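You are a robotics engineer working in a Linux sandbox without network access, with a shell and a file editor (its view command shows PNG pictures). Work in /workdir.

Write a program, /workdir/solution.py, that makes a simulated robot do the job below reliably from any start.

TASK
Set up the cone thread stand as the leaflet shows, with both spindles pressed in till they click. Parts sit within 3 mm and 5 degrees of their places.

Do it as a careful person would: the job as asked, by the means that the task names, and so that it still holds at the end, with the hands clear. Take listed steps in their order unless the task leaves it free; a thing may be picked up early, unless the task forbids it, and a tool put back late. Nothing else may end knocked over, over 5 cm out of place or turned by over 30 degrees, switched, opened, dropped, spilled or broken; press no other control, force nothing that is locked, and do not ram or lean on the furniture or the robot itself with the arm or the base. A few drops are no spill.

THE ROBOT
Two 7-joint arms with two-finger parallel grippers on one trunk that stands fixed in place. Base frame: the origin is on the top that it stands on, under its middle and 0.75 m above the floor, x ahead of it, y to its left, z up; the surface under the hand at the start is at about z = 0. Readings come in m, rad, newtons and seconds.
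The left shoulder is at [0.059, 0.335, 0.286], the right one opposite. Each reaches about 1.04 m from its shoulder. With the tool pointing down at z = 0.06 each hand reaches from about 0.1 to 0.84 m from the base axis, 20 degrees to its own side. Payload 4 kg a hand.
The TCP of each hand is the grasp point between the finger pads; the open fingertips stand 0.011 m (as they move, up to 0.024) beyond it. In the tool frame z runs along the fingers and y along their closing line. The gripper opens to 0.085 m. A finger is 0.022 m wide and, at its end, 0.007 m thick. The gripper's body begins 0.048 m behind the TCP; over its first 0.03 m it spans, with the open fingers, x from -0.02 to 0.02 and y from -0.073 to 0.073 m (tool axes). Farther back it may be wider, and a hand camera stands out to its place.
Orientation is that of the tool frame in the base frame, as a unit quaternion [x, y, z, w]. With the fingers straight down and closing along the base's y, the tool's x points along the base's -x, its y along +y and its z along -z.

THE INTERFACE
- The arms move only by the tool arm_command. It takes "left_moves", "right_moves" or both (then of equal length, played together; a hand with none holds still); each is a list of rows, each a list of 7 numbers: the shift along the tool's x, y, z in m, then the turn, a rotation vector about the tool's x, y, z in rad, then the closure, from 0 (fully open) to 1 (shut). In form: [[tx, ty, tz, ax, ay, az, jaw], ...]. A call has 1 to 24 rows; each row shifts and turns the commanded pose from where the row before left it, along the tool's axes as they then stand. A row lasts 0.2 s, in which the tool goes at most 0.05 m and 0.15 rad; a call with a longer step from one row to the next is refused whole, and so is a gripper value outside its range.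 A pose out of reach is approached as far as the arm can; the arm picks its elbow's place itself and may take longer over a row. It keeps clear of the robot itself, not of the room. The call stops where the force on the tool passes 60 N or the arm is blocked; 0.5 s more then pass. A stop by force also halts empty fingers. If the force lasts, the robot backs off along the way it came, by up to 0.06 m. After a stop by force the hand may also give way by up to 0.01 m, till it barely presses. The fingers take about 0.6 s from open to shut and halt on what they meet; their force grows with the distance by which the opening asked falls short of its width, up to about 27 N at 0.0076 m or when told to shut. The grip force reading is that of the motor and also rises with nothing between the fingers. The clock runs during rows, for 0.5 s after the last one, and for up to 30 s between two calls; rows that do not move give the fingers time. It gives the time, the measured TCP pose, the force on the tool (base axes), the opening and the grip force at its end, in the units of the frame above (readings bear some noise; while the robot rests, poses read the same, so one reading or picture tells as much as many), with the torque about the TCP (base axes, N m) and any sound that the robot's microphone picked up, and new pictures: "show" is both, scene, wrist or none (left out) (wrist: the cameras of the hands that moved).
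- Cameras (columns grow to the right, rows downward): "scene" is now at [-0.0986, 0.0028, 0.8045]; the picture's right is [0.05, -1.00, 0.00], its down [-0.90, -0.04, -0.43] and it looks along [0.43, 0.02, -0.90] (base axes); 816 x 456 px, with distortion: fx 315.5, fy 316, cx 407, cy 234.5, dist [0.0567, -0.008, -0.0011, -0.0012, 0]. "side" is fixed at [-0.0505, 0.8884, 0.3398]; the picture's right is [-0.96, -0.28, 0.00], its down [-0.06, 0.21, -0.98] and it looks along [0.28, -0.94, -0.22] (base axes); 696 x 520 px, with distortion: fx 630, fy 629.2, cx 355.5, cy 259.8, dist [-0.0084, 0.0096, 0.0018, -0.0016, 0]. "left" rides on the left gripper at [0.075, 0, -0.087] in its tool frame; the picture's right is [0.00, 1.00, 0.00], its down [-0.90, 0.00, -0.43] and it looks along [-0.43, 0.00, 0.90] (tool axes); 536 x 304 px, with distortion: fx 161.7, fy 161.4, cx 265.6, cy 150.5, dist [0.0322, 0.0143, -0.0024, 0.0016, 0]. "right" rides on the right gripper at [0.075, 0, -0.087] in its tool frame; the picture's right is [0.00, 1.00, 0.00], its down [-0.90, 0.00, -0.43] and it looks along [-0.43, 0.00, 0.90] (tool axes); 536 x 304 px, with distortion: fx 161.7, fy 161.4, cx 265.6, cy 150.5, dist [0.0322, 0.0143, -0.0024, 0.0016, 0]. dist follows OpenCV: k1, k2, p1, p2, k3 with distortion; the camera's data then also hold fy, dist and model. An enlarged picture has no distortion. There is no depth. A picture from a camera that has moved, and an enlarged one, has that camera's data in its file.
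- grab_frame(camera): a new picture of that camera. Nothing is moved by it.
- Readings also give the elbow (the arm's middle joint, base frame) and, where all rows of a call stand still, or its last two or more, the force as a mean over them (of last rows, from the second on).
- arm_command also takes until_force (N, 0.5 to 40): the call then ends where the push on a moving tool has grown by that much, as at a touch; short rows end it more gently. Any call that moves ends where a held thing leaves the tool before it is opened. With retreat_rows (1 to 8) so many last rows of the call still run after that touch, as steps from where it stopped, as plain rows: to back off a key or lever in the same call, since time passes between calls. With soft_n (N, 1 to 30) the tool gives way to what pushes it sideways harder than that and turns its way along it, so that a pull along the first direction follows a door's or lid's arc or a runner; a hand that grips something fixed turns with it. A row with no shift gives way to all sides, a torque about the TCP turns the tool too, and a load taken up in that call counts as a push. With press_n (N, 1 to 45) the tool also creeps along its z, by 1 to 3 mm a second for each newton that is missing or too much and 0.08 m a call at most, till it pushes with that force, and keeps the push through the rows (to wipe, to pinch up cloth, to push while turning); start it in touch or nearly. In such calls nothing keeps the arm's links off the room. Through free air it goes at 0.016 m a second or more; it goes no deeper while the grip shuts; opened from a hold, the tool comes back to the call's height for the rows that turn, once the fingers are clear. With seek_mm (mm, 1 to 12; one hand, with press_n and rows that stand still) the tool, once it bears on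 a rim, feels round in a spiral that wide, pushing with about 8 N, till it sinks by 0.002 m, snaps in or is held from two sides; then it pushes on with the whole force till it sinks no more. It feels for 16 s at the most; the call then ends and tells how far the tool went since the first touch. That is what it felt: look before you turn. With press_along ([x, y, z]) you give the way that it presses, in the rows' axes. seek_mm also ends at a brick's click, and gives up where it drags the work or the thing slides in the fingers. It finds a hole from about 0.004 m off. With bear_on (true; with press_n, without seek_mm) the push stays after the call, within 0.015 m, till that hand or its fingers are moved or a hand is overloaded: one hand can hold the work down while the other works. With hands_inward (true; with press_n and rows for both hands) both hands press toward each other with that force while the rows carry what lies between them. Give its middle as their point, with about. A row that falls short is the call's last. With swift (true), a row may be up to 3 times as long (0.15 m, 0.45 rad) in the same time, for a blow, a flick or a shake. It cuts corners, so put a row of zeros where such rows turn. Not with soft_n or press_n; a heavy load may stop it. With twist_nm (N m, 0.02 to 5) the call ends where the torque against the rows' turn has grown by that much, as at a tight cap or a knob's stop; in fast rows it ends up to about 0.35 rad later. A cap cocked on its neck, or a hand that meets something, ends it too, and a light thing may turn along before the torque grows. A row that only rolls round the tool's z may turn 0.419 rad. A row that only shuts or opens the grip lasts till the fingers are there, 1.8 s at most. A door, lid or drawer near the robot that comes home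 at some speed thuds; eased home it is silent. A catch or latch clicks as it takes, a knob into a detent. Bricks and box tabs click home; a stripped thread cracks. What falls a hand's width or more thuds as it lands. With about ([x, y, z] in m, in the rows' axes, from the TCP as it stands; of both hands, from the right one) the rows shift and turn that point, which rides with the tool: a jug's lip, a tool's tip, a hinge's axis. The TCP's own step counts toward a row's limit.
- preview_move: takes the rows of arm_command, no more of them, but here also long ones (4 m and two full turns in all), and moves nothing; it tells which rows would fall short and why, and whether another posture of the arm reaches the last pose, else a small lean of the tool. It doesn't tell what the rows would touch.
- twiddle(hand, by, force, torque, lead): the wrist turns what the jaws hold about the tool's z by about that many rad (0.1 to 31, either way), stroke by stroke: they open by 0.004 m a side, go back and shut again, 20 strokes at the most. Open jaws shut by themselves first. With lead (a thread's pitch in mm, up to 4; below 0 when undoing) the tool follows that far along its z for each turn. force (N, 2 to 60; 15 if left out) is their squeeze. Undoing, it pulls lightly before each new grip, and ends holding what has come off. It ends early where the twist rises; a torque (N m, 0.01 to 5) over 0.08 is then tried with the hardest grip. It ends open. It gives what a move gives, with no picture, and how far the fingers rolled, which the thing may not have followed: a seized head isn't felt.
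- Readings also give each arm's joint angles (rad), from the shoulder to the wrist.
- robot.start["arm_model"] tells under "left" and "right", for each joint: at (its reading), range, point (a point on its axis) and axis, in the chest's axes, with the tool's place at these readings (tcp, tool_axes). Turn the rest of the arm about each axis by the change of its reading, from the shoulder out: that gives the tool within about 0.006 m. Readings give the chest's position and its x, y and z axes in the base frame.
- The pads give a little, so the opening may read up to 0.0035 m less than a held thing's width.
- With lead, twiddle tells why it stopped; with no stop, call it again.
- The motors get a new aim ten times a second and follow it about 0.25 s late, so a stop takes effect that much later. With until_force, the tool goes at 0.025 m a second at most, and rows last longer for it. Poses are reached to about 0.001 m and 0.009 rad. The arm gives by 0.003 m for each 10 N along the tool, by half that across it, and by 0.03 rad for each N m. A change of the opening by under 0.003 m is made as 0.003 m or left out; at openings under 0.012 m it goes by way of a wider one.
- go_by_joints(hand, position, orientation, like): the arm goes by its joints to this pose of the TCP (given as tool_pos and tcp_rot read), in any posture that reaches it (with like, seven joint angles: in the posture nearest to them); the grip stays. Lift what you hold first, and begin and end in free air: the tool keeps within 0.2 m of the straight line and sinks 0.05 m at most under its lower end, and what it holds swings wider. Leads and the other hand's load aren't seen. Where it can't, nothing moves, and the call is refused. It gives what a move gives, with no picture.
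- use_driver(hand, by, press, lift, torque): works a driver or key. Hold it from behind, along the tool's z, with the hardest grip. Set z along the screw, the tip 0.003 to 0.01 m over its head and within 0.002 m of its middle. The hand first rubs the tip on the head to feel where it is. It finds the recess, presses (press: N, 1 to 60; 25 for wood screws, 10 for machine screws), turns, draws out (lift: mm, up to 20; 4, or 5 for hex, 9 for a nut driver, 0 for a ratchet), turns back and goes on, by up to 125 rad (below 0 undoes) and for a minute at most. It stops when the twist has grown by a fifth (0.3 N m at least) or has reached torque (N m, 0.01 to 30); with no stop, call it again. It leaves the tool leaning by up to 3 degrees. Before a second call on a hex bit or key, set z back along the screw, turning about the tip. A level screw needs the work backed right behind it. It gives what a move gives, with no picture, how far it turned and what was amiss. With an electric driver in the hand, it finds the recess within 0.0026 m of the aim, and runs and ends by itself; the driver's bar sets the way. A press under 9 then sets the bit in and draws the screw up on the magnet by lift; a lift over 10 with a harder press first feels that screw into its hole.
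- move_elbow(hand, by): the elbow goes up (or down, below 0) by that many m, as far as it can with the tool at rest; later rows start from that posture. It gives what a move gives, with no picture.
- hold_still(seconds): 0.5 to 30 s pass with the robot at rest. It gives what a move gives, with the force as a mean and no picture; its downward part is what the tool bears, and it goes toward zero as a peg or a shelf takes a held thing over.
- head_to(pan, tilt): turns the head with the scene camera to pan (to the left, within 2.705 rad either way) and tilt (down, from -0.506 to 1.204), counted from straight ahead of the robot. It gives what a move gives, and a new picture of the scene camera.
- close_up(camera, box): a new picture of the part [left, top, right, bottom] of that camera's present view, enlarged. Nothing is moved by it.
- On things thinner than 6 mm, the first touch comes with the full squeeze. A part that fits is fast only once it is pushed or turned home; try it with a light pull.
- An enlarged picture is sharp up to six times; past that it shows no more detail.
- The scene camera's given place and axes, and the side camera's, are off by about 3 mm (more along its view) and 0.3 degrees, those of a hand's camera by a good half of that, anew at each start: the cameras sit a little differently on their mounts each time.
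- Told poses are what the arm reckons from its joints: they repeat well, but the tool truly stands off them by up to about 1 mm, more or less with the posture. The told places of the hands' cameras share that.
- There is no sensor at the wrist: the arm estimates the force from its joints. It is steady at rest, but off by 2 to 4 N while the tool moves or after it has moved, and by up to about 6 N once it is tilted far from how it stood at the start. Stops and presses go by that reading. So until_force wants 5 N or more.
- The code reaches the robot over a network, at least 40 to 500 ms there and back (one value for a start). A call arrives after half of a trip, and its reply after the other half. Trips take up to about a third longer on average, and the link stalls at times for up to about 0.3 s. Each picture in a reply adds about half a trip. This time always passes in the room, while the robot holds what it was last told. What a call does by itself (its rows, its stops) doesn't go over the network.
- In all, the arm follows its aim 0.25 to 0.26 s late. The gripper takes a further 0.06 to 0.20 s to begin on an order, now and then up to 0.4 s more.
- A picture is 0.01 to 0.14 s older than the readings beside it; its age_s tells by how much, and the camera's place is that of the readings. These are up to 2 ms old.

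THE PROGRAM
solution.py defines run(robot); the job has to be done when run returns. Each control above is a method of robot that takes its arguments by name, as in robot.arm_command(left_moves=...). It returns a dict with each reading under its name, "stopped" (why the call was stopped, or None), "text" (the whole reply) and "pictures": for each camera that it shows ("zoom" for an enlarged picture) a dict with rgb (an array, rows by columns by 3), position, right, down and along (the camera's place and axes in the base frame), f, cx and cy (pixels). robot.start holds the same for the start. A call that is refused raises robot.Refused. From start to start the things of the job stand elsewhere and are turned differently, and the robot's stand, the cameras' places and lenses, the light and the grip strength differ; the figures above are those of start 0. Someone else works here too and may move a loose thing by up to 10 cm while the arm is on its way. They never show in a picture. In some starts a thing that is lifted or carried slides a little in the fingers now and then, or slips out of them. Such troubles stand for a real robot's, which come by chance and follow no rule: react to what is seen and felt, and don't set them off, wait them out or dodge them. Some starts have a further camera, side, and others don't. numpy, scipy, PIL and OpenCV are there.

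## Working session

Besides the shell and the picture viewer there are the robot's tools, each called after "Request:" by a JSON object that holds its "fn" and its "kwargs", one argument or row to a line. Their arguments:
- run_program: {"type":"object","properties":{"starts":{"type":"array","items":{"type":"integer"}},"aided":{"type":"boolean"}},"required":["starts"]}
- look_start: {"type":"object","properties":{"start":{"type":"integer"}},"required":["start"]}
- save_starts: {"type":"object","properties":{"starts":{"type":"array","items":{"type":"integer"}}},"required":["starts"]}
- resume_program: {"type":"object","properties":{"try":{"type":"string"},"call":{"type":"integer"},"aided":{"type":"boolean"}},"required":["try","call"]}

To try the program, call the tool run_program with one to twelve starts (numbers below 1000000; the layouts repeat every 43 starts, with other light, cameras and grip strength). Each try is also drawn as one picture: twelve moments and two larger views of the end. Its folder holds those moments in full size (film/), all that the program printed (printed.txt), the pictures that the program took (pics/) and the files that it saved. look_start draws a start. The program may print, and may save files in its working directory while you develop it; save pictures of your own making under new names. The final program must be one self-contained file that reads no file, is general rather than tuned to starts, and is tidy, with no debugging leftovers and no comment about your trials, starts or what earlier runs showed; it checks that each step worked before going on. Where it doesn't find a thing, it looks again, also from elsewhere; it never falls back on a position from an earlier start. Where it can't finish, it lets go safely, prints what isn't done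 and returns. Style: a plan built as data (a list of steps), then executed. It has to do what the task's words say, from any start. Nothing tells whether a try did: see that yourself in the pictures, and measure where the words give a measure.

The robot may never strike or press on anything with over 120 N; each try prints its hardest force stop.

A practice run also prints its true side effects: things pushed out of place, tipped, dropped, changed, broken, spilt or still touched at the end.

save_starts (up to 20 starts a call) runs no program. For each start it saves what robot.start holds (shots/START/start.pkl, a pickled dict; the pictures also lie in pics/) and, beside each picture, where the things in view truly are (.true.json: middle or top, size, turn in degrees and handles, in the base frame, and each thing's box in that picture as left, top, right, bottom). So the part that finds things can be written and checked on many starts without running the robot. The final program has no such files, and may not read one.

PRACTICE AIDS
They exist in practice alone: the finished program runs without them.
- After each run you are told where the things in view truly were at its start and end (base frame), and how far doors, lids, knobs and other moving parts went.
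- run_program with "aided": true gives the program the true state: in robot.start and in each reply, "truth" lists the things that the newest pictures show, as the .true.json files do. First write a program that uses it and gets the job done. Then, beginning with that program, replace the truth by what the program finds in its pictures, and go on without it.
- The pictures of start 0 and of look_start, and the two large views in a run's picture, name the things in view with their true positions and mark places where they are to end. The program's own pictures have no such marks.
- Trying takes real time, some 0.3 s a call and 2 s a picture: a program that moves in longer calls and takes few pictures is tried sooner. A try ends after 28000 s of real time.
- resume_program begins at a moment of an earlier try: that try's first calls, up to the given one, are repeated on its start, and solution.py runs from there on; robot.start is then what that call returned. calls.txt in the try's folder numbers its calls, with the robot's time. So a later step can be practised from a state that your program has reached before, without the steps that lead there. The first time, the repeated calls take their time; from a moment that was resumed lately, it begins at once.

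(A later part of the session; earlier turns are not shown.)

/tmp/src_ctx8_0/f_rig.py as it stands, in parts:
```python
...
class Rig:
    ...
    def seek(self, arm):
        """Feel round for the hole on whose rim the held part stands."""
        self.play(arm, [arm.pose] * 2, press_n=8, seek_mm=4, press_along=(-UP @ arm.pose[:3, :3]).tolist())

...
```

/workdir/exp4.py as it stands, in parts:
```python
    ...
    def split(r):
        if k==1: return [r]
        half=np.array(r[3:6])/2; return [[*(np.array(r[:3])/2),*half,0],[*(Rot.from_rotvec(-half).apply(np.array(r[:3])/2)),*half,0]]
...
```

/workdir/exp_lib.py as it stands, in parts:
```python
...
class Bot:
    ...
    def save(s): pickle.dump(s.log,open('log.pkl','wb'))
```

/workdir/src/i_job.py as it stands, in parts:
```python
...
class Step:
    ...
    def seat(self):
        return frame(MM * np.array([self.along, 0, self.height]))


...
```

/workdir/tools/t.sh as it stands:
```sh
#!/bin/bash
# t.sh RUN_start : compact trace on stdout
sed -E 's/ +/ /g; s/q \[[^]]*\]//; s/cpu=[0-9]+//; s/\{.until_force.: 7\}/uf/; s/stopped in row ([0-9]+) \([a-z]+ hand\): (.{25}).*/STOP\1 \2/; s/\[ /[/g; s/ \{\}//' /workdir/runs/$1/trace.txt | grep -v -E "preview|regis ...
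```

Request:
{"fn": "run_program", "kwargs": {
  "starts": [91,92,93,98,99,100,101,103,110,113,115,116]
}}

```text
start 91: the program ran to its end; ended at 460 s after 317 calls; force stops 0; side effects: none; picture: runs/030_start91/film.png
truly, at the start (base frame, m): thread stand base middle [0.235, 0.025, 0.017], turned 113.0 degrees; cone holder middle [0.396, 0.133, 0.019], turned -93.0 degrees; thread cone middle [0.236, -0.324, 0.051], turned 151.0 degrees; cone holder middle [0.234, 0.207, 0.025], turned 111.0 degrees; thread cone middle [0.16, -0.096, 0.023], turned -162.0 degrees; guide mast middle [0.354, -0.253, 0.121], turned -91.0 degrees; spindle middle [0.378, 0.31, 0.051], turned -82.0 degrees; spindle middle [0.386, 0.26, 0.051], turned -82.0 degrees; thread stand leaflet middle [0.546, -0.105, 0.133], turned -93.0 degrees; thread cone board middle [0.294, -0.253, 0.017], turned -91.0 degrees; spindle board middle [0.331, 0.252, 0.012], turned -82.0 degrees
truly, at the end (base frame, m): thread stand base middle [0.235, 0.025, 0.017], turned 113.0 degrees; cone holder middle [0.259, -0.028, 0.039], turned -40.0 degrees; thread cone middle [0.259, -0.028, 0.067], turned -170.0 degrees; cone holder middle [0.212, 0.078, 0.039], turned 130.0 degrees; thread cone middle [0.212, 0.078, 0.067], turned 36.0 degrees; guide mast middle [0.236, 0.025, 0.12], turned -66.0 degrees; spindle middle [0.212, 0.078, 0.05], turned -126.0 degrees; spindle middle [0.258, -0.028, 0.05], turned -112.0 degrees; doll quilt middle [0.434, 0.464, 0.021], its own corners [[0.407, 0.5, 0.001], [0.343, 0.368, 0.013], [0.494, 0.375, 0.001], [0.448, 0.553, 0.005]], 28% lying open; spindle board middle [0.331, 0.252, 0.012], turned -81.0 degrees; thread cone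 board middle [0.294, -0.252, 0.017], turned -91.0 degrees; thread stand leaflet middle [0.546, -0.105, 0.133], turned -93.0 degrees
done: press the left spindle into the base
done: press the right spindle into the base
done: slide a holder onto the left spindle
done: slide a holder onto the right spindle
done: set the red cone on the left holder
done: set the blue cone on the right holder
done: stand the mast in its socket, eyes over the cones

start 92: the program ran to its end; ended at 495 s after 403 calls; force stops 0; side effects: none; picture: runs/030_start92/film.png
truly, at the start (base frame, m): thread stand base middle [0.232, -0.134, 0.017], turned 166.0 degrees; cone holder middle [0.156, 0.034, 0.025], turned -42.0 degrees; thread cone middle [0.199, -0.568, 0.023], turned 11.0 degrees; cone holder middle [0.366, 0.046, 0.024], turned 20.0 degrees; thread cone middle [0.257, -0.365, 0.051], turned 59.0 degrees; guide mast middle [0.315, -0.395, 0.121], turned -90.0 degrees; spindle middle [0.308, 0.139, 0.051], turned -86.0 degrees; spindle middle [0.311, 0.089, 0.051], turned -86.0 degrees; spindle board middle [0.256, 0.086, 0.012], turned -86.0 degrees; thread stand leaflet middle [0.529, -0.221, 0.133], turned -86.0 degrees; thread cone board middle [0.255, -0.395, 0.017], turned -90.0 degrees; doll quilt middle [0.384, 0.314, 0.021], its own corners [[0.357, 0.35, 0.001], [0.293, 0.218, 0.013], [0.444, 0.226, 0.001], [0.398, 0.403, 0.005]], 28% lying open
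truly, at the end (base frame, m): thread stand base middle [0.232, -0.134, 0.017], turned 166.0 degrees; cone holder middle [0.288, -0.148, 0.039], turned -58.0 degrees; thread cone middle [0.289, -0.148, 0.067], turned -152.0 degrees; cone holder middle [0.176, -0.12, 0.039], turned 165.0 degrees; thread cone middle [0.176, -0.12, 0.067], turned -101.0 degrees; guide mast middle [0.232, -0.134, 0.12], turned -14.0 degrees; spindle middle [0.176, -0.12, 0.05], turned -161.0 degrees; spindle middle [0.289, -0.148, 0.05], turned -89.0 degrees; doll quilt middle [0.384, 0.314, 0.021], its own corners [[0.357, 0.35, 0.001], [0.293, 0.218, 0.013], [0.444, 0.226, 0.001], [0.398, 0.403, 0.005]], 28% lying open; thread cone board middle [0.255, -0.395, 0.017], turned -90.0 degrees; thread stand leaflet middle [0.529, -0.221, 0.133], turned -86.0 degrees
done: press the left spindle into the base
press the right spindle into the base: the spindle slipped out of the fingers
done: press the right spindle into the base
done: slide a holder onto the left spindle
done: slide a holder onto the right spindle
done: set the red cone on the left holder
done: set the blue cone on the right holder
done: stand the mast in its socket, eyes over the cones

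start 93: the program ran to its end; ended at 492 s after 320 calls; force stops 0; side effects: none; picture: runs/030_start93/film.png
truly, at the start (base frame, m): thread stand base middle [0.216, 0.073, 0.017], turned -54.0 degrees; cone holder middle [0.145, 0.232, 0.019], turned 156.0 degrees; thread cone middle [0.092, -0.215, 0.043], turned 116.0 degrees; cone holder middle [0.359, 0.258, 0.027], turned -59.0 degrees; thread cone middle [0.137, -0.021, 0.023], turned -48.0 degrees; guide mast middle [0.318, -0.214, 0.121], turned -92.0 degrees; spindle middle [0.332, 0.355, 0.051], turned -95.0 degrees; spindle middle [0.327, 0.305, 0.051], turned -95.0 degrees; thread stand leaflet middle [0.507, -0.015, 0.133], turned -83.0 degrees; spindle board middle [0.273, 0.31, 0.012], turned -95.0 degrees; thread cone board middle [0.258, -0.212, 0.017], turned -92.0 degrees; doll quilt middle [0.384, 0.514, 0.021], its own corners [[0.357, 0.55, 0.001], [0.293, 0.418, 0.013], [0.444, 0.426, 0.001], [0.398, 0.603, 0.005]], 28% lying open
truly, at the end (base frame, m): thread stand base middle [0.216, 0.073, 0.017], turned -54.0 degrees; cone holder middle [0.25, 0.027, 0.039], turned 147.0 degrees; thread cone middle [0.182, 0.121, 0.067], turned 62.0 degrees; cone holder middle [0.181, 0.12, 0.039], turned 23.0 degrees; thread cone middle [0.249, 0.027, 0.067], turned -163.0 degrees; guide mast middle [0.216, 0.073, 0.12], turned -53.0 degrees; spindle middle [0.181, 0.12, 0.05], turned -173.0 degrees; spindle middle [0.25, 0.027, 0.05], turned -114.0 degrees; doll quilt middle [0.384, 0.514, 0.021], its own corners [[0.357, 0.55, 0.001], [0.293, 0.418, 0.013], [0.444, 0.426, 0.001], [0.398, 0.603, 0.005]], 28% lying open; spindle board middle [0.272, 0.31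, 0.012], turned -95.0 degrees; thread cone board middle [0.259, -0.212, 0.017], turned -92.0 degrees
done: press the left spindle into the base
done: press the right spindle into the base
done: slide a holder onto the left spindle
done: slide a holder onto the right spindle
done: set the red cone on the left holder
done: set the blue cone on the right holder
done: stand the mast in its socket, eyes over the cones

start 98: the program ran to its end; ended at 448 s after 304 calls; force stops 0; side effects: none; picture: runs/030_start98/film.png
truly, at the start (base frame, m): thread stand base middle [0.305, -0.191, 0.017], turned 21.0 degrees; cone holder middle [0.269, 0.169, 0.027], turned 124.0 degrees; thread cone middle [0.238, -0.564, 0.023], turned -21.0 degrees; cone holder middle [0.275, -0.006, 0.023], turned 30.0 degrees; thread cone middle [0.306, -0.327, 0.051], turned 118.0 degrees; guide mast middle [0.363, -0.393, 0.121], turned -89.0 degrees; spindle middle [0.36, 0.135, 0.051], turned -94.0 degrees; spindle middle [0.356, 0.085, 0.051], turned -94.0 degrees; thread stand leaflet middle [0.537, -0.221, 0.133], turned -89.0 degrees; thread cone board middle [0.303, -0.395, 0.017], turned -89.0 degrees; spindle board middle [0.302, 0.088, 0.012], turned -94.0 degrees
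truly, at the end (base frame, m): thread stand base middle [0.305, -0.191, 0.017], turned 21.0 degrees; cone holder middle [0.359, -0.17, 0.039], turned 10.0 degrees; thread cone middle [0.252, -0.212, 0.067], turned -13.0 degrees; cone holder middle [0.251, -0.211, 0.039], turned -59.0 degrees; thread cone middle [0.359, -0.17, 0.067], turned 19.0 degrees; guide mast middle [0.305, -0.191, 0.12], turned 21.0 degrees; spindle middle [0.359, -0.17, 0.05], turned -130.0 degrees; spindle middle [0.251, -0.211, 0.05], turned 6.0 degrees; doll quilt middle [0.434, 0.314, 0.021], its own corners [[0.407, 0.35, 0.001], [0.343, 0.218, 0.013], [0.494, 0.226, 0.001], [0.448, 0.403, 0.005]], 28% lying open; thread cone board middle [0.303, -0.395, 0.017], turned -89.0 degrees; thread stand leaflet middle [0.537, -0.221, 0.133], turned -89.0 degrees
done: press the left spindle into the base
done: press the right spindle into the base
done: slide a holder onto the left spindle
done: slide a holder onto the right spindle
done: set the red cone on the left holder
done: set the blue cone on the right holder
done: stand the mast in its socket, eyes over the cones

start 99: the program ran to its end; ended at 440 s after 375 calls; force stops 0; side effects: none; picture: runs/030_start99/film.png
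truly, at the start (base frame, m): thread stand base middle [0.236, 0.012, 0.017], turned -123.0 degrees; cone holder middle [0.307, 0.161, 0.027], turned 8.0 degrees; thread cone middle [0.158, -0.387, 0.023], turned -53.0 degrees; cone holder middle [0.275, 0.297, 0.027], turned 24.0 degrees; thread cone middle [0.265, -0.181, 0.051], turned -53.0 degrees; guide mast middle [0.349, -0.253, 0.121], turned -95.0 degrees; spindle middle [0.349, 0.276, 0.051], turned -95.0 degrees; spindle middle [0.345, 0.226, 0.051], turned -95.0 degrees; thread cone board middle [0.289, -0.248, 0.017], turned -95.0 degrees; thread stand leaflet middle [0.566, 0.087, 0.133], turned -86.0 degrees; spindle board middle [0.29, 0.23, 0.012], turned -95.0 degrees
truly, at the end (base frame, m): thread stand base middle [0.236, 0.011, 0.017], turned -123.0 degrees; cone holder middle [0.268, 0.06, 0.039], turned 49.0 degrees; thread cone middle [0.267, 0.059, 0.067], turned 8.0 degrees; cone holder middle [0.205, -0.037, 0.039], turned 20.0 degrees; thread cone middle [0.206, -0.037, 0.067], turned -117.0 degrees; guide mast middle [0.236, 0.011, 0.12], turned 57.0 degrees; spindle middle [0.205, -0.037, 0.05], turned -138.0 degrees; spindle middle [0.268, 0.06, 0.05], turned -108.0 degrees; doll quilt middle [0.434, 0.464, 0.021], its own corners [[0.407, 0.5, 0.001], [0.343, 0.368, 0.013], [0.494, 0.375, 0.001], [0.448, 0.553, 0.005]], 28% lying open; thread cone board middle [0.289, -0.248, 0.017], turned -95.0 degrees; spindle board middle [0.29, 0.23, 0.012], turned -95.0 degrees
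done: press the left spindle into the base
done: press the right spindle into the base
done: slide a holder onto the left spindle
done: slide a holder onto the right spindle
set the red cone on the left holder: no way to carry the red cone to its place
done: set the red cone on the left holder
done: set the blue cone on the right holder
done: stand the mast in its socket, eyes over the cones

start 100: the program ran to its end; ended at 446 s after 314 calls; force stops 0; side effects: none; picture: runs/030_start100/film.png
truly, at the start (base frame, m): thread stand base middle [0.327, -0.001, 0.017], turned 49.0 degrees; cone holder middle [0.307, 0.319, 0.027], turned -24.0 degrees; thread cone middle [0.255, -0.408, 0.023], turned 151.0 degrees; cone holder middle [0.279, 0.165, 0.024], turned 164.0 degrees; thread cone middle [0.296, -0.19, 0.051], turned -146.0 degrees; guide mast middle [0.365, -0.245, 0.121], turned -90.0 degrees; spindle middle [0.361, 0.302, 0.051], turned -94.0 degrees; spindle middle [0.357, 0.252, 0.051], turned -94.0 degrees; thread stand leaflet middle [0.556, 0.032, 0.133], turned -94.0 degrees; spindle board middle [0.303, 0.255, 0.012], turned -94.0 degrees; thread cone board middle [0.305, -0.245, 0.017], turned -90.0 degrees; doll quilt middle [0.434, 0.464, 0.021], its own corners [[0.407, 0.5, 0.001], [0.343, 0.368, 0.013], [0.494, 0.375, 0.001], [0.448, 0.553, 0.005]], 28% lying open
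truly, at the end (base frame, m): thread stand base middle [0.327, -0.001, 0.017], turned 49.0 degrees; cone holder middle [0.289, -0.045, 0.039], turned -37.0 degrees; thread cone middle [0.289, -0.044, 0.067], turned 135.0 degrees; cone holder middle [0.365, 0.043, 0.039], turned -99.0 degrees; thread cone middle [0.365, 0.043, 0.067], turned 142.0 degrees; guide mast middle [0.327, -0.001, 0.12], turned 49.0 degrees; spindle middle [0.289, -0.045, 0.05], turned -146.0 degrees; spindle middle [0.365, 0.042, 0.05], turned -177.0 degrees; doll quilt middle [0.434, 0.464, 0.021], its own corners [[0.407, 0.5, 0.001], [0.343, 0.368, 0.013], [0.494, 0.375, 0.001], [0.448, 0.553, 0.005]], 28% lying open; spindle board middle [0.302, 0.255, 0.012], turned -94.0 degrees; thread cone board middle [0.305, -0.245, 0.017], turned -90.0 degrees
done: press the left spindle into the base
done: press the right spindle into the base
done: slide a holder onto the left spindle
done: slide a holder onto the right spindle
done: set the red cone on the left holder
done: set the blue cone on the right holder
done: stand the mast in its socket, eyes over the cones

start 101: the program ran to its end; ended at 412 s after 355 calls; force stops 0; side effects: none; picture: runs/030_start101/film.png
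truly, at the start (base frame, m): thread stand base middle [0.239, -0.178, 0.017], turned -64.0 degrees; cone holder middle [0.35, 0.039, 0.027], turned 9.0 degrees; thread cone middle [0.154, -0.542, 0.023], turned 137.0 degrees; cone holder middle [0.241, 0.008, 0.027], turned -175.0 degrees; thread cone middle [0.23, -0.379, 0.051], turned 77.0 degrees; guide mast middle [0.365, -0.395, 0.121], turned -90.0 degrees; spindle middle [0.36, 0.135, 0.051], turned -90.0 degrees; spindle middle [0.36, 0.085, 0.051], turned -90.0 degrees; spindle board middle [0.305, 0.085, 0.012], turned -90.0 degrees; thread stand leaflet middle [0.537, -0.226, 0.133], turned -84.0 degrees; thread cone board middle [0.305, -0.395, 0.017], turned -90.0 degrees; doll quilt middle [0.434, 0.314, 0.021], its own corners [[0.407, 0.35, 0.001], [0.343, 0.218, 0.013], [0.494, 0.226, 0.001], [0.448, 0.403, 0.005]], 28% lying open
truly, at the end (base frame, m): thread stand base middle [0.239, -0.178, 0.017], turned -64.0 degrees; cone holder middle [0.265, -0.23, 0.039], turned -52.0 degrees; thread cone middle [0.213, -0.127, 0.067], turned 51.0 degrees; cone holder middle [0.213, -0.126, 0.039], turned 121.0 degrees; thread cone middle [0.265, -0.23, 0.067], turned 133.0 degrees; guide mast middle [0.239, -0.178, 0.12], turned 116.0 degrees; spindle middle [0.265, -0.23, 0.05], turned -49.0 degrees; spindle middle [0.213, -0.126, 0.05], turned -49.0 degrees; doll quilt middle [0.434, 0.314, 0.021], its own corners [[0.407, 0.35, 0.001], [0.343, 0.218, 0.013], [0.494, 0.226, 0.001], [0.448, 0.403, 0.005]], 28% lying open; thread cone board middle [0.305, -0.395, 0.017], turned -90.0 degrees; thread stand leaflet middle [0.537, -0.226, 0.133], turned -84.0 degrees
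done: press the left spindle into the base
done: press the right spindle into the base
slide a holder onto the left spindle: the holder slipped out of the fingers
done: slide a holder onto the left spindle
done: slide a holder onto the right spindle
done: set the red cone on the left holder
done: set the blue cone on the right holder
done: stand the mast in its socket, eyes over the cones

start 103: the program ran to its end; ended at 585 s after 344 calls; force stops 0; side effects: none; picture: runs/030_start103/film.png
truly, at the start (base frame, m): thread stand base middle [0.244, -0.125, 0.017], turned 24.0 degrees; cone holder middle [0.242, 0.127, 0.027], turned 26.0 degrees; thread cone middle [0.194, -0.442, 0.051], turned -110.0 degrees; cone holder middle [0.201, 0.025, 0.027], turned -81.0 degrees; thread cone middle [0.131, -0.25, 0.023], turned 42.0 degrees; guide mast middle [0.324, -0.389, 0.121], turned -92.0 degrees; spindle middle [0.311, 0.128, 0.051], turned -91.0 degrees; spindle middle [0.31, 0.078, 0.051], turned -91.0 degrees; thread stand leaflet middle [0.504, -0.201, 0.133], turned -84.0 degrees; spindle board middle [0.255, 0.079, 0.012], turned -91.0 degrees; thread cone board middle [0.264, -0.387, 0.017], turned -92.0 degrees; doll quilt middle [0.384, 0.314, 0.021], its own corners [[0.357, 0.35, 0.001], [0.293, 0.218, 0.013], [0.444, 0.226, 0.001], [0.398, 0.403, 0.005]], 28% lying open
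truly, at the end (base frame, m): thread stand base middle [0.244, -0.125, 0.017], turned 24.0 degrees; cone holder middle [0.19, -0.149, 0.039], turned 51.0 degrees; thread cone middle [0.19, -0.149, 0.067], turned -72.0 degrees; cone holder middle [0.297, -0.101, 0.039], turned -148.0 degrees; thread cone middle [0.297, -0.102, 0.067], turned 165.0 degrees; guide mast middle [0.244, -0.125, 0.12], turned 24.0 degrees; spindle middle [0.296, -0.101, 0.05], turned -126.0 degrees; spindle middle [0.191, -0.149, 0.05], turned -156.0 degrees; doll quilt middle [0.384, 0.314, 0.021], its own corners [[0.357, 0.35, 0.001], [0.293, 0.218, 0.013], [0.444, 0.226, 0.001], [0.398, 0.403, 0.005]], 28% lying open; thread cone board middle [0.264, -0.387, 0.017], turned -92.0 degrees; thread stand leaflet middle [0.504, -0.201, 0.133], turned -84.0 degrees
done: press the left spindle into the base
done: press the right spindle into the base
done: slide a holder onto the left spindle
done: slide a holder onto the right spindle
done: set the red cone on the left holder
done: set the blue cone on the right holder
done: stand the mast in its socket, eyes over the cones

start 110: the program ran to its end; ended at 433 s after 335 calls; force stops 0; side effects: none; picture: runs/030_start110/film.png
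truly, at the start (base frame, m): thread stand base middle [0.263, -0.159, 0.017], turned -179.0 degrees; cone holder middle [0.209, 0.075, 0.027], turned -40.0 degrees; thread cone middle [0.26, -0.391, 0.051], turned -90.0 degrees; cone holder middle [0.338, 0.087, 0.027], turned 143.0 degrees; thread cone middle [0.242, -0.223, 0.038], turned 55.0 degrees; guide mast middle [0.365, -0.345, 0.121], turned -90.0 degrees; spindle middle [0.344, 0.201, 0.051], turned -87.0 degrees; spindle middle [0.346, 0.151, 0.051], turned -87.0 degrees; thread stand leaflet middle [0.561, -0.094, 0.133], turned -89.0 degrees; thread cone board middle [0.305, -0.345, 0.017], turned -90.0 degrees; spindle board middle [0.291, 0.148, 0.012], turned -87.0 degrees
truly, at the end (base frame, m): thread stand base middle [0.263, -0.159, 0.017], turned -179.0 degrees; cone holder middle [0.321, -0.158, 0.039], turned -99.0 degrees; thread cone middle [0.321, -0.158, 0.067], turned -27.0 degrees; cone holder middle [0.205, -0.16, 0.039], turned 144.0 degrees; thread cone middle [0.205, -0.16, 0.067], turned -166.0 degrees; guide mast middle [0.263, -0.159, 0.12], turned 1.0 degrees; spindle middle [0.205, -0.16, 0.05], turned -89.0 degrees; spindle middle [0.321, -0.158, 0.05], turned -179.0 degrees; doll quilt middle [0.434, 0.364, 0.021], its own corners [[0.407, 0.4, 0.001], [0.343, 0.268, 0.013], [0.494, 0.276, 0.001], [0.448, 0.453, 0.005]], 28% lying open; thread cone board middle [0.304, -0.345, 0.017], turned -90.0 degrees; spindle board middle [0.291, 0.148, 0.012], turned -88.0 degrees
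done: press the left spindle into the base
done: press the right spindle into the base
done: slide a holder onto the left spindle
done: slide a holder onto the right spindle
set the red cone on the left holder: the red cone is not where it was
done: set the red cone on the left holder
done: set the blue cone on the right holder
done: stand the mast in its socket, eyes over the cones

start 113: the program ran to its end; ended at 481 s after 393 calls; force stops 0; side effects: none; picture: runs/030_start113/film.png
truly, at the start (base frame, m): thread stand base middle [0.311, -0.215, 0.017], turned -2.0 degrees; cone holder middle [0.292, 0.065, 0.027], turned 146.0 degrees; thread cone middle [0.196, -0.589, 0.023], turned -47.0 degrees; cone holder middle [0.271, -0.058, 0.024], turned -152.0 degrees; thread cone middle [0.165, -0.385, 0.023], turned 81.0 degrees; guide mast middle [0.381, -0.456, 0.121], turned -97.0 degrees; spindle middle [0.363, 0.076, 0.051], turned -93.0 degrees; spindle middle [0.36, 0.026, 0.051], turned -93.0 degrees; spindle board middle [0.305, 0.029, 0.012], turned -93.0 degrees; thread stand leaflet middle [0.578, -0.144, 0.133], turned -94.0 degrees; thread cone board middle [0.321, -0.448, 0.017], turned -97.0 degrees; doll quilt middle [0.434, 0.264, 0.021], its own corners [[0.407, 0.3, 0.001], [0.343, 0.168, 0.013], [0.494, 0.176, 0.001], [0.448, 0.353, 0.005]], 28% lying open
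truly, at the end (base frame, m): thread stand base middle [0.311, -0.215, 0.017], turned -2.0 degrees; cone holder middle [0.253, -0.213, 0.039], turned 114.0 degrees; thread cone middle [0.252, -0.213, 0.067], turned 1.0 degrees; cone holder middle [0.369, -0.217, 0.039], turned 105.0 degrees; thread cone middle [0.37, -0.217, 0.067], turned 64.0 degrees; guide mast middle [0.311, -0.215, 0.12], turned -2.0 degrees; spindle middle [0.369, -0.217, 0.05], turned 159.0 degrees; spindle middle [0.253, -0.213, 0.05], turned -78.0 degrees; thread cone board middle [0.322, -0.448, 0.017], turned -97.0 degrees; doll quilt middle [0.434, 0.264, 0.021], its own corners [[0.407, 0.3, 0.001], [0.343, 0.168, 0.013], [0.494, 0.176, 0.001], [0.448, 0.353, 0.005]], 28% lying open
press the left spindle into the base: the spindle slipped out of the fingers
done: press the left spindle into the base
done: press the right spindle into the base
done: slide a holder onto the left spindle
done: slide a holder onto the right spindle
set the red cone on the left holder: the red cone slipped out of the fingers
done: set the red cone on the left holder
set the blue cone on the right holder: the blue cone had to be moved first
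done: set the blue cone on the right holder
done: stand the mast in its socket, eyes over the cones

start 115: the program ran to its end; ended at 481 s after 359 calls; force stops 0; side effects: none; picture: runs/030_start115/film.png
truly, at the start (base frame, m): thread stand base middle [0.245, 0.021, 0.017], turned -80.0 degrees; cone holder middle [0.27, 0.249, 0.027], turned 138.0 degrees; thread cone middle [0.189, -0.419, 0.023], turned 152.0 degrees; cone holder middle [0.407, 0.213, 0.024], turned -90.0 degrees; thread cone middle [0.256, -0.1, 0.034], turned -167.0 degrees; guide mast middle [0.369, -0.248, 0.121], turned -89.0 degrees; spindle middle [0.359, 0.298, 0.051], turned -92.0 degrees; spindle middle [0.357, 0.248, 0.051], turned -92.0 degrees; thread stand leaflet middle [0.581, 0.026, 0.133], turned -89.0 degrees; spindle board middle [0.302, 0.25, 0.012], turned -92.0 degrees; thread cone board middle [0.309, -0.249, 0.017], turned -89.0 degrees; doll quilt middle [0.434, 0.464, 0.021], its own corners [[0.407, 0.5, 0.001], [0.343, 0.368, 0.013], [0.494, 0.375, 0.001], [0.448, 0.553, 0.005]], 28% lying open
truly, at the end (base frame, m): thread stand base middle [0.245, 0.021, 0.017], turned -80.0 degrees; cone holder middle [0.235, 0.079, 0.039], turned 178.0 degrees; thread cone middle [0.234, 0.079, 0.067], turned 120.0 degrees; cone holder middle [0.254, -0.035, 0.039], turned 70.0 degrees; thread cone middle [0.254, -0.035, 0.067], turned -164.0 degrees; guide mast middle [0.245, 0.021, 0.12], turned -80.0 degrees; spindle middle [0.235, 0.079, 0.05], turned 175.0 degrees; spindle middle [0.254, -0.036, 0.05], turned 145.0 degrees; doll quilt middle [0.434, 0.464, 0.021], its own corners [[0.407, 0.5, 0.001], [0.343, 0.368,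 0.013], [0.494, 0.375, 0.001], [0.448, 0.553, 0.005]], 28% lying open; thread cone board middle [0.309, -0.249, 0.017], turned -89.0 degrees; spindle board middle [0.302, 0.25, 0.012], turned -92.0 degrees
done: press the left spindle into the base
done: press the right spindle into the base
done: slide a holder onto the left spindle
slide a holder onto the right spindle: the blue cone had to be moved first
done: slide a holder onto the right spindle
done: set the red cone on the left holder
done: set the blue cone on the right holder
done: stand the mast in its socket, eyes over the cones

start 116: the program ran to its end; ended at 432 s after 367 calls; force stops 0; side effects: none; picture: runs/030_start116/film.png
truly, at the start (base frame, m): thread stand base middle [0.227, -0.091, 0.017], turned 93.0 degrees; cone holder middle [0.208, 0.188, 0.027], turned -73.0 degrees; thread cone middle [0.17, -0.416, 0.051], turned 171.0 degrees; cone holder middle [0.36, 0.091, 0.024], turned -19.0 degrees; thread cone middle [0.213, -0.204, 0.038], turned 56.0 degrees; guide mast middle [0.306, -0.34, 0.121], turned -90.0 degrees; spindle middle [0.325, 0.186, 0.051], turned -100.0 degrees; spindle middle [0.316, 0.136, 0.051], turned -100.0 degrees; thread stand leaflet middle [0.502, -0.016, 0.133], turned -87.0 degrees; spindle board middle [0.262, 0.146, 0.012], turned -100.0 degrees; thread cone board middle [0.246, -0.34, 0.017], turned -90.0 degrees; doll quilt middle [0.384, 0.364, 0.021], its own corners [[0.357, 0.4, 0.001], [0.293, 0.268, 0.013], [0.444, 0.276, 0.001], [0.398, 0.453, 0.005]], 28% lying open
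truly, at the end (base frame, m): thread stand base middle [0.227, -0.091, 0.017], turned 93.0 degrees; cone holder middle [0.225, -0.034, 0.039], turned -28.0 degrees; thread cone middle [0.23, -0.15, 0.067], turned -171.0 degrees; cone holder middle [0.23, -0.149, 0.039], turned 174.0 degrees; thread cone middle [0.224, -0.033, 0.067], turned 153.0 degrees; guide mast middle [0.227, -0.091, 0.12], turned 93.0 degrees; spindle middle [0.225, -0.033, 0.05], turned -148.0 degrees; spindle middle [0.23, -0.149, 0.05], turned -132.0 degrees; doll quilt middle [0.384, 0.364, 0.021], its own corners [[0.357, 0.4, 0.001], [0.293, 0.268, 0.013], [0.444, 0.276, 0.001], [0.398, 0.453, 0.005]], 28% lying open; thread cone board middle [0.246, -0.34, 0.017], turned -90.0 degrees; spindle board middle [0.261, 0.146, 0.012], turned -100.0 degrees
done: press the left spindle into the base
done: press the right spindle into the base
slide a holder onto the left spindle: the blue cone had to be moved first
done: slide a holder onto the left spindle
slide a holder onto the right spindle: the holder is not where it was
done: slide a holder onto the right spindle
done: set the red cone on the left holder
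done: set the blue cone on the right holder
done: stand the mast in its socket, eyes over the cones
```

```bash
cd /workdir && ls runs/030_start91 runs/030_start91/film; cat tools/mont.py | head -20
```

```text
runs/030_start91:
calls.txt
film
film.png
log.pkl
pics
printed.txt
solution.py
survey.pkl
trace.txt

runs/030_start91/film:
00_0s.png
01_32s.png
02_57s.png
03_95s.png
04_121s.png
05_142s.png
06_178s.png
07_210s.png
08_264s.png
09_330s.png
10_392s.png
11_460s.png
import sys
from PIL import Image
out=sys.argv[1]; cols=int(sys.argv[2]); fs=sys.argv[3:]
ims=[Image.open(f).convert('RGB') for f in fs]
w=max(i.width for i in ims);h=max(i.height for i in ims)
rows=(len(ims)+cols-1)//cols
m=Image.new('RGB',(w*cols,h*rows))
for k,i in enumerate(ims): m.paste(i,((k%cols)*w,(k//cols)*h))
m.save(out)
```

```bash
cd /workdir && cat > tools/ends.py <<'E'
# ends.py RUN... -> /tmp/o.png : the last enlarged head and hand views of each try
import sys,glob,json
from PIL import Image,ImageDraw
tiles=[]
for run in sys.argv[1:]:
    for d in sorted(glob.glob(f'/workdir/runs/{run}*'),key=lambda d:(d[:-1].split('_')[0],int(d.split('start')[-1]))):
        fs=sorted(glob.glob(d+'/pics/*_zoom.png'),key=lambda f:int(f.split('/')[-1].split('_')[0]))[-3:]
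        fs.sort(key=lambda f:-json.load(open(f[:-3]+'json'))['position'][2])
        t=Image.new('RGB',(640,182))
        for k,f in enumerate(fs[:2]): t.paste(Image.open(f).convert('RGB').resize((320,182)),(320*k,0))
        ImageDraw.Draw(t).text((3,3),d.split('/')[-1],fill=(255,255,0));tiles.append(t)
m=Image.new('RGB',(1290,184*((len(tiles)+1)//2)))
for k,t in enumerate(tiles): m.paste(t,(650*(k%2),184*(k//2)))
m.save('/tmp/o.png')
E
python3 tools/ends.py 030
```

```text
(no output)
```

View /tmp/o.png

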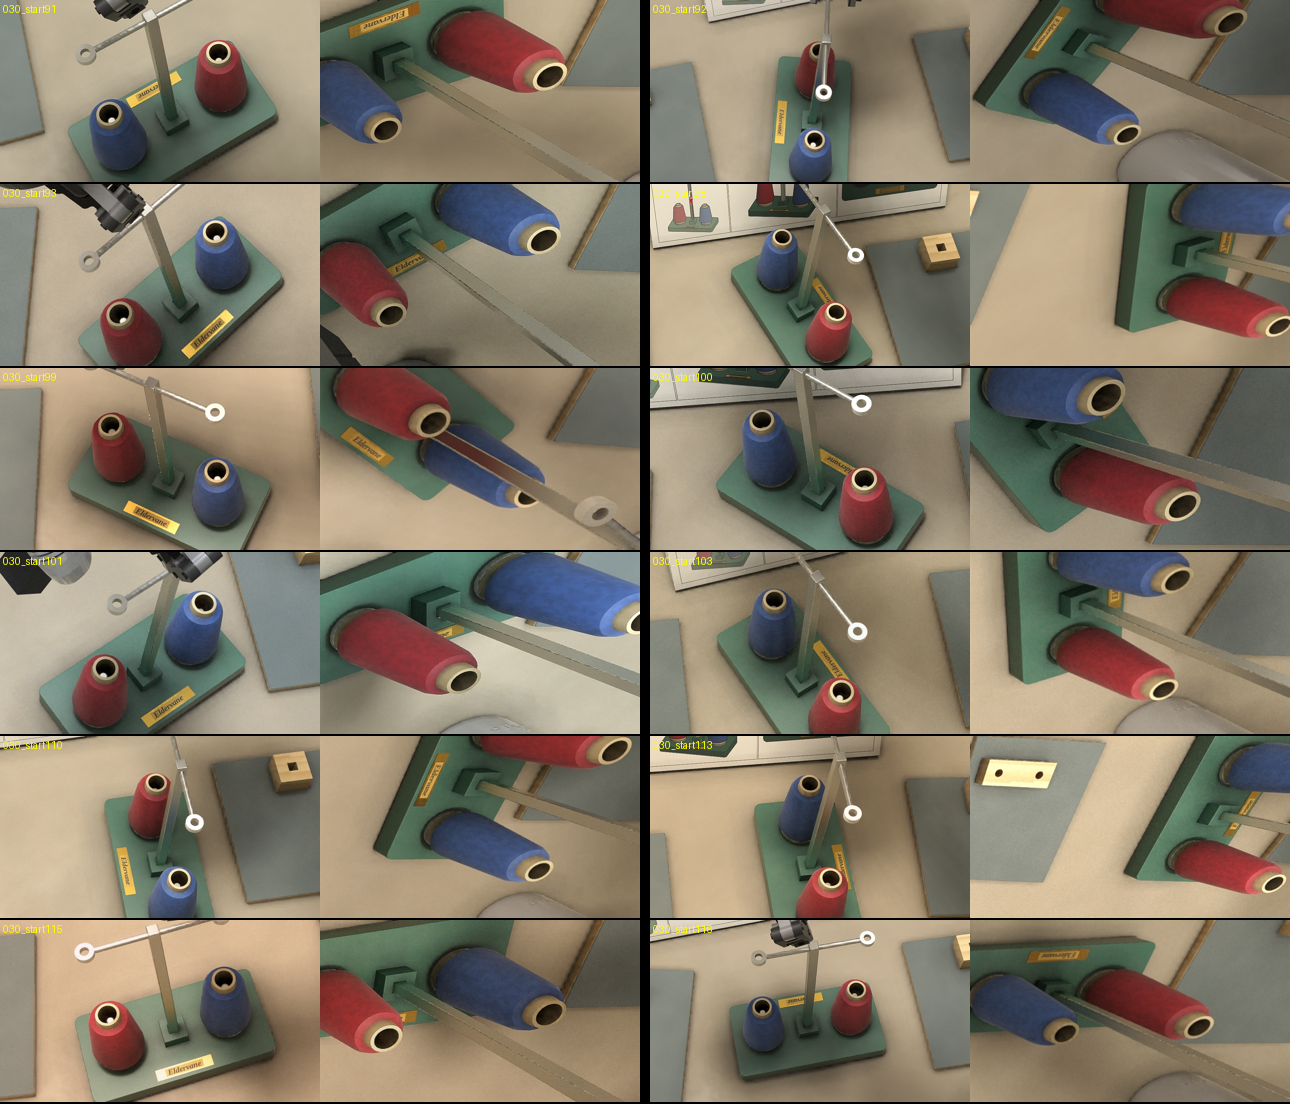

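```bash
cd /workdir && cat > tools/odd.sh <<'E'
#!/bin/bash
# odd.sh RUN : near misses in the traces
for d in /workdir/runs/$1*; do r=$(basename $d); echo "== $r $(/workdir/tools/t.sh $r | awk '
/grasp/{name=$3; n=0; a=0}
/sounded/{n++; if (n>1) printf "resound(%s) ",name; if ($2>6||$2<-3) printf "slide(%s %s) ",name,$2}
/align /{a++; if (a==5) printf "align5(%s) ",name}
/touched while/{printf "touch(%s) ",name}
/sought/{printf "seek(%s) ",name}
/fingertips/{printf "tips(%s) ",$2}
/seated/{gsub(/[][]/," "); if ($2*$2+$3*$3>2.5||$4*$4>3||$5>1.8) printf "seat(%s %s %s %s %s) ",name,$2,$3,$4,$5}
/missing: \[.+\]/{printf "%s ",$0}
/out of reach|blocked/{printf "REACH "}
/thud/{printf "thud "}
')"; done
E
chmod +x tools/odd.sh; tools/odd.sh 029; tools/odd.sh 030; tools/t.sh 030_start99 | awk '/grasp .* red cone/{f=1} f' | head -60 | cut -c1-140
```

```text
== 029_start49 slide(mast 6.1) 
== 029_start54 
== 029_start68 resound(mast) 
== 029_start71 slide(mast 27.6) 
== 029_start82 
== 029_start89 
== 030_start100 
== 030_start101 slide(mast 6.9) seat(mast 0.11 -0.02 -2.14 0.1) 
== 030_start103 resound(mast) 
== 030_start110 
== 030_start113 seek(spindle) 
== 030_start115 seat(mast -0.68 1.13 2.08 0.7) 
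== 030_start116 
== 030_start91 
== 030_start92 slide(spindle -9.5) 
== 030_start93 
== 030_start98 slide(mast 8.1) 
== 030_start99 resound(mast) resound(mast) align5(mast) 
 grasp right red cone tilt 29 cost 5.5
#212 t=244  right 1 [0.1474, -0.4041, 0.0263] F [-1.5, -3.5, 3.7] w 0.0456  
#213 t=245  right 3 [0.1472, -0.4043, 0.0581] F [-1.3, -1.1, -3.1] w 0.0456  
#215 t=281  right 24 [0.1905, -0.4507, 0.2188] F [-0.5, -0.9, -2.1] w 0.0456  
#216 t=283  right 11 [0.4243, -0.4481, 0.095] F [0.8, -0.8, -1.6] w 0.0456  
#217 t=288  right 23 uf [0.4237, -0.4479, 0.0641] F [0.2, -1.4, 1.3] w 0.0456  STOP19 the force on the tool cha
#218 t=289  right 1 [0.4237, -0.4479, 0.064] F [0.4, -1.4, 0.7] w 0.0656  
#219 t=290  right 4 [0.4601, -0.4696, 0.1321] F [-0.6, -0.7, -1.8] w 0.0656  
set the red cone on the left holder: no way to carry the red cone to its place
#220 t=292  right 1 [0.4598, -0.4691, 0.1315] F [-0.7, -1.1, -1.9] w 0.0765  
#222 t=294  right 4 [0.4423, -0.4512, 0.1433] F [1.5, -1.6, -0.9] w 0.0765  
 fit200 follow RED_CONE ['r99', 's100'] q0.72/0.71 [0.81 0.63] [1. 1.] at [420.1 -445.1 0.1] moved [-0. 0.5 -2.2] lean 0.5
#225 t=295  right 1 [0.4409, -0.4509, 0.1436] F [0.0, -1.2, 0.0] w 0.0765  
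#226 t=297  right 9 uf [0.4308, -0.4473, 0.1015] F [0.0, -1.0, -0.5] w 0.0765  
 fit201 follow RED_CONE ['r101'] q0.79/0.79 [0.79] [1.] at [420.3 -445. -0.3] moved [0.2 0.1 -0.4] lean 0.7
#228 t=298  right 1 [0.43, -0.448, 0.1011] F [0.1, 0.1, 0.1] w 0.0765  
#229 t=301  right 8 uf [0.4207, -0.4445, 0.0627] F [1.7, 1.0, 1.4] w 0.0765  
 fit202 follow RED_CONE ['r102'] q0.69/0.69 [0.69] [0.98] at [421.1 -444.9 -0.1] moved [0.8 0.1 0.2] lean 1.2
 grasp right red cone tilt 15 cost 0.7
#231 t=302  right 1 [0.4206, -0.444, 0.0631] F [0.5, -0.1, 1.2] w 0.0472  
#232 t=303  right 3 [0.4208, -0.4441, 0.0951] F [0.4, -0.2, -1.4] w 0.0472  
#234 t=309  right 24 [0.2807, 0.0395, 0.2041] F [1.1, -2.2, -0.4] w 0.0472  
#235 t=310  right 2 [0.2664, 0.0597, 0.1883] F [0.3, -2.7, -1.2] w 0.0472  
 fit203 follow BASE ['r103', 's104'] q0.84/0.83 [0.87 0.81] [0.6 0.91] at [235.7 10.8 -0.5] moved [-0.2 -0.9 0. ] lean 0.2
#238 t=312  right 4 uf [0.2679, 0.0595, 0.1682] F [1.2, -0.5, -0.4] w 0.0472  
 fit207 gauge RED_CONE ['r105', 's106', 'l107'] q0.66/0.66 [0.7 0.64 0.66] [0.3 0.66 0.41] at [264.2 57.6 103.4] moved [-3.2 -1.5 -1.6] lean
 align red cone [3.34 1.56 -8.93] 3.65 [0.7 0.64 0.66] [0.21 0.24 0.33]
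#242 t=314  right 4 uf [0.2674, 0.0593, 0.1599] F [0.8, -1.9, 1.4] w 0.0472  
 fit211 gauge RED_CONE ['r108', 's109', 'l110'] q0.69/0.69 [0.72 0.75 0.61] [0.39 0.5 0.44] at [267.9 59.8 95.5] moved [0.3 0.4 0.5] lean 0.
 align red cone [-0.3 -0.61 -1.01] 0.73 [0.72 0.75 0.61] [0.21 0.23 0.26]
#246 t=315  right 1 uf [0.2676, 0.0595, 0.1584] F [0.5, -0.3, -0.9] w 0.0472  
#247 t=316  right 1 uf [0.2676, 0.0595, 0.1585] F [0.8, -0.5, -0.8] w 0.0472  
#248 t=317  right 1 uf [0.2673, 0.0592, 0.1593] F [0.7, -0.7, -1.6] w 0.0472  
#249 t=319  right 8 uf [0.2671, 0.0588, 0.1472] F [-0.6, -0.9, 0.9] w 0.0472  
 down False [-0.2 -0.5 -12.1] 58.6 False
#250 t=322  right 11 {'until_force': 10} [0.2669, 0.0594, 0.0935] F [0.9, -0.1, 0.7] w 0.0472  
 down False [-0.4 0.1 -65.8] 4.9 False
#251 t=324  right 9 uf [0.2672, 0.0601, 0.0872] F [0.6, -0.8, 0.8] w 0.0472  STOP8 the force on the tool cha
 down True [-0.1 0.8 -72.1] -1.4 False
#252 t=325  right 1 [0.2672, 0.0592, 0.0874] F [0.8, -1.7, 0.3] w 0.0672  
#253 t=327  right 5 [0.2811, 0.0681, 0.1663] F [0.8, -2.1, -0.2] w 0.0672  
 fit215 gauge RED_CONE ['r111', 's112', 'l113'] q0.68/0.68 [0.73 0.66 0.65] [1. 1. 0.98] at [266.7 59. 23.7] moved [-0.9 -0.1 -0.5] lean 0.3
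 seated [0.58 -0.64 -0.46] 0.3 [0.73 0.66 0.65]
done: set the red cone on the left holder
#257 t=329  right 1 [0.2811, 0.0683, 0.1656] F [1.0, -2.1, -0.8] w 0.0765  
#259 t=332  right 9 [0.2866, -0.1447, 0.1387] F [1.1, 0.2, 0.3] w 0.0765  
 fit216 follow BLUE_CONE ['r114', 's115'] q0.72/0.72 [0.71 0.73] [1. 1.] at [265.4 -180.1 8.9] moved [1.2 1.2 0.9] lean 0.6
#262 t=333  right 1 [0.2862, -0.1458, 0.1398] F [1.4, -1.7, -1.6] w 0.0765  
#263 t=335  right 8 uf [0.276, -0.162, 0.1061] F [2.3, -0.2, 0.4] w 0.0765  
 fit217 follow BLUE_CONE ['r116'] q0.70/0.70 [0.7] [1.] at [265.1 -182. 8.2] moved [-0.3 -1.9 -0.7] lean 0.2
#265 t=336  right 1 [0.277, -0.1623, 0.1061] F [1.2, -1.6, 1.2] w 0.0765  
#266 t=339  right 9 uf [0.266, -0.18, 0.0709] F [2.0, -1.1, 0.0] w 0.0765  
 fit218 follow BLUE_CONE ['r117'] q0.70/0.70 [0.7] [1.] at [265.8 -180.4 8.4] moved [0.7 1.6 0.2] lean 1.0
#268 t=340  right 1 uf [0.2674, -0.1788, 0.071] F [-0.2, -1.0, -0.2] w 0.0765  
 grasp right blue cone tilt 29 cost 0.9
#269 t=341  right 1 [0.2671, -0.1787, 0.0709] F [2.1, -1.9, 0.9] w 0.0461  
#270 t=342  right 3 [0.2675, -0.1788, 0.1034] F [0.8, -1.2, -1.4] w 0.0461  
#272 t=345  right 11 [0.2082, -0.0381, 0.188] F [1.5, -2.4, -1.9] w 0.0461  
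 fit219 follow BASE ['r118', 's119'] q0.80/0.79 [0.86 0.76] [0.48 0.84] at [235.6 11.2 -0.5] moved [-0.1 0.4 -0. ] lean 0.2
#275 t=347  right 5 uf [0.2059, -0.0369, 0.168] F [0.9, -1.7, 0.4] w 0.0461  
```

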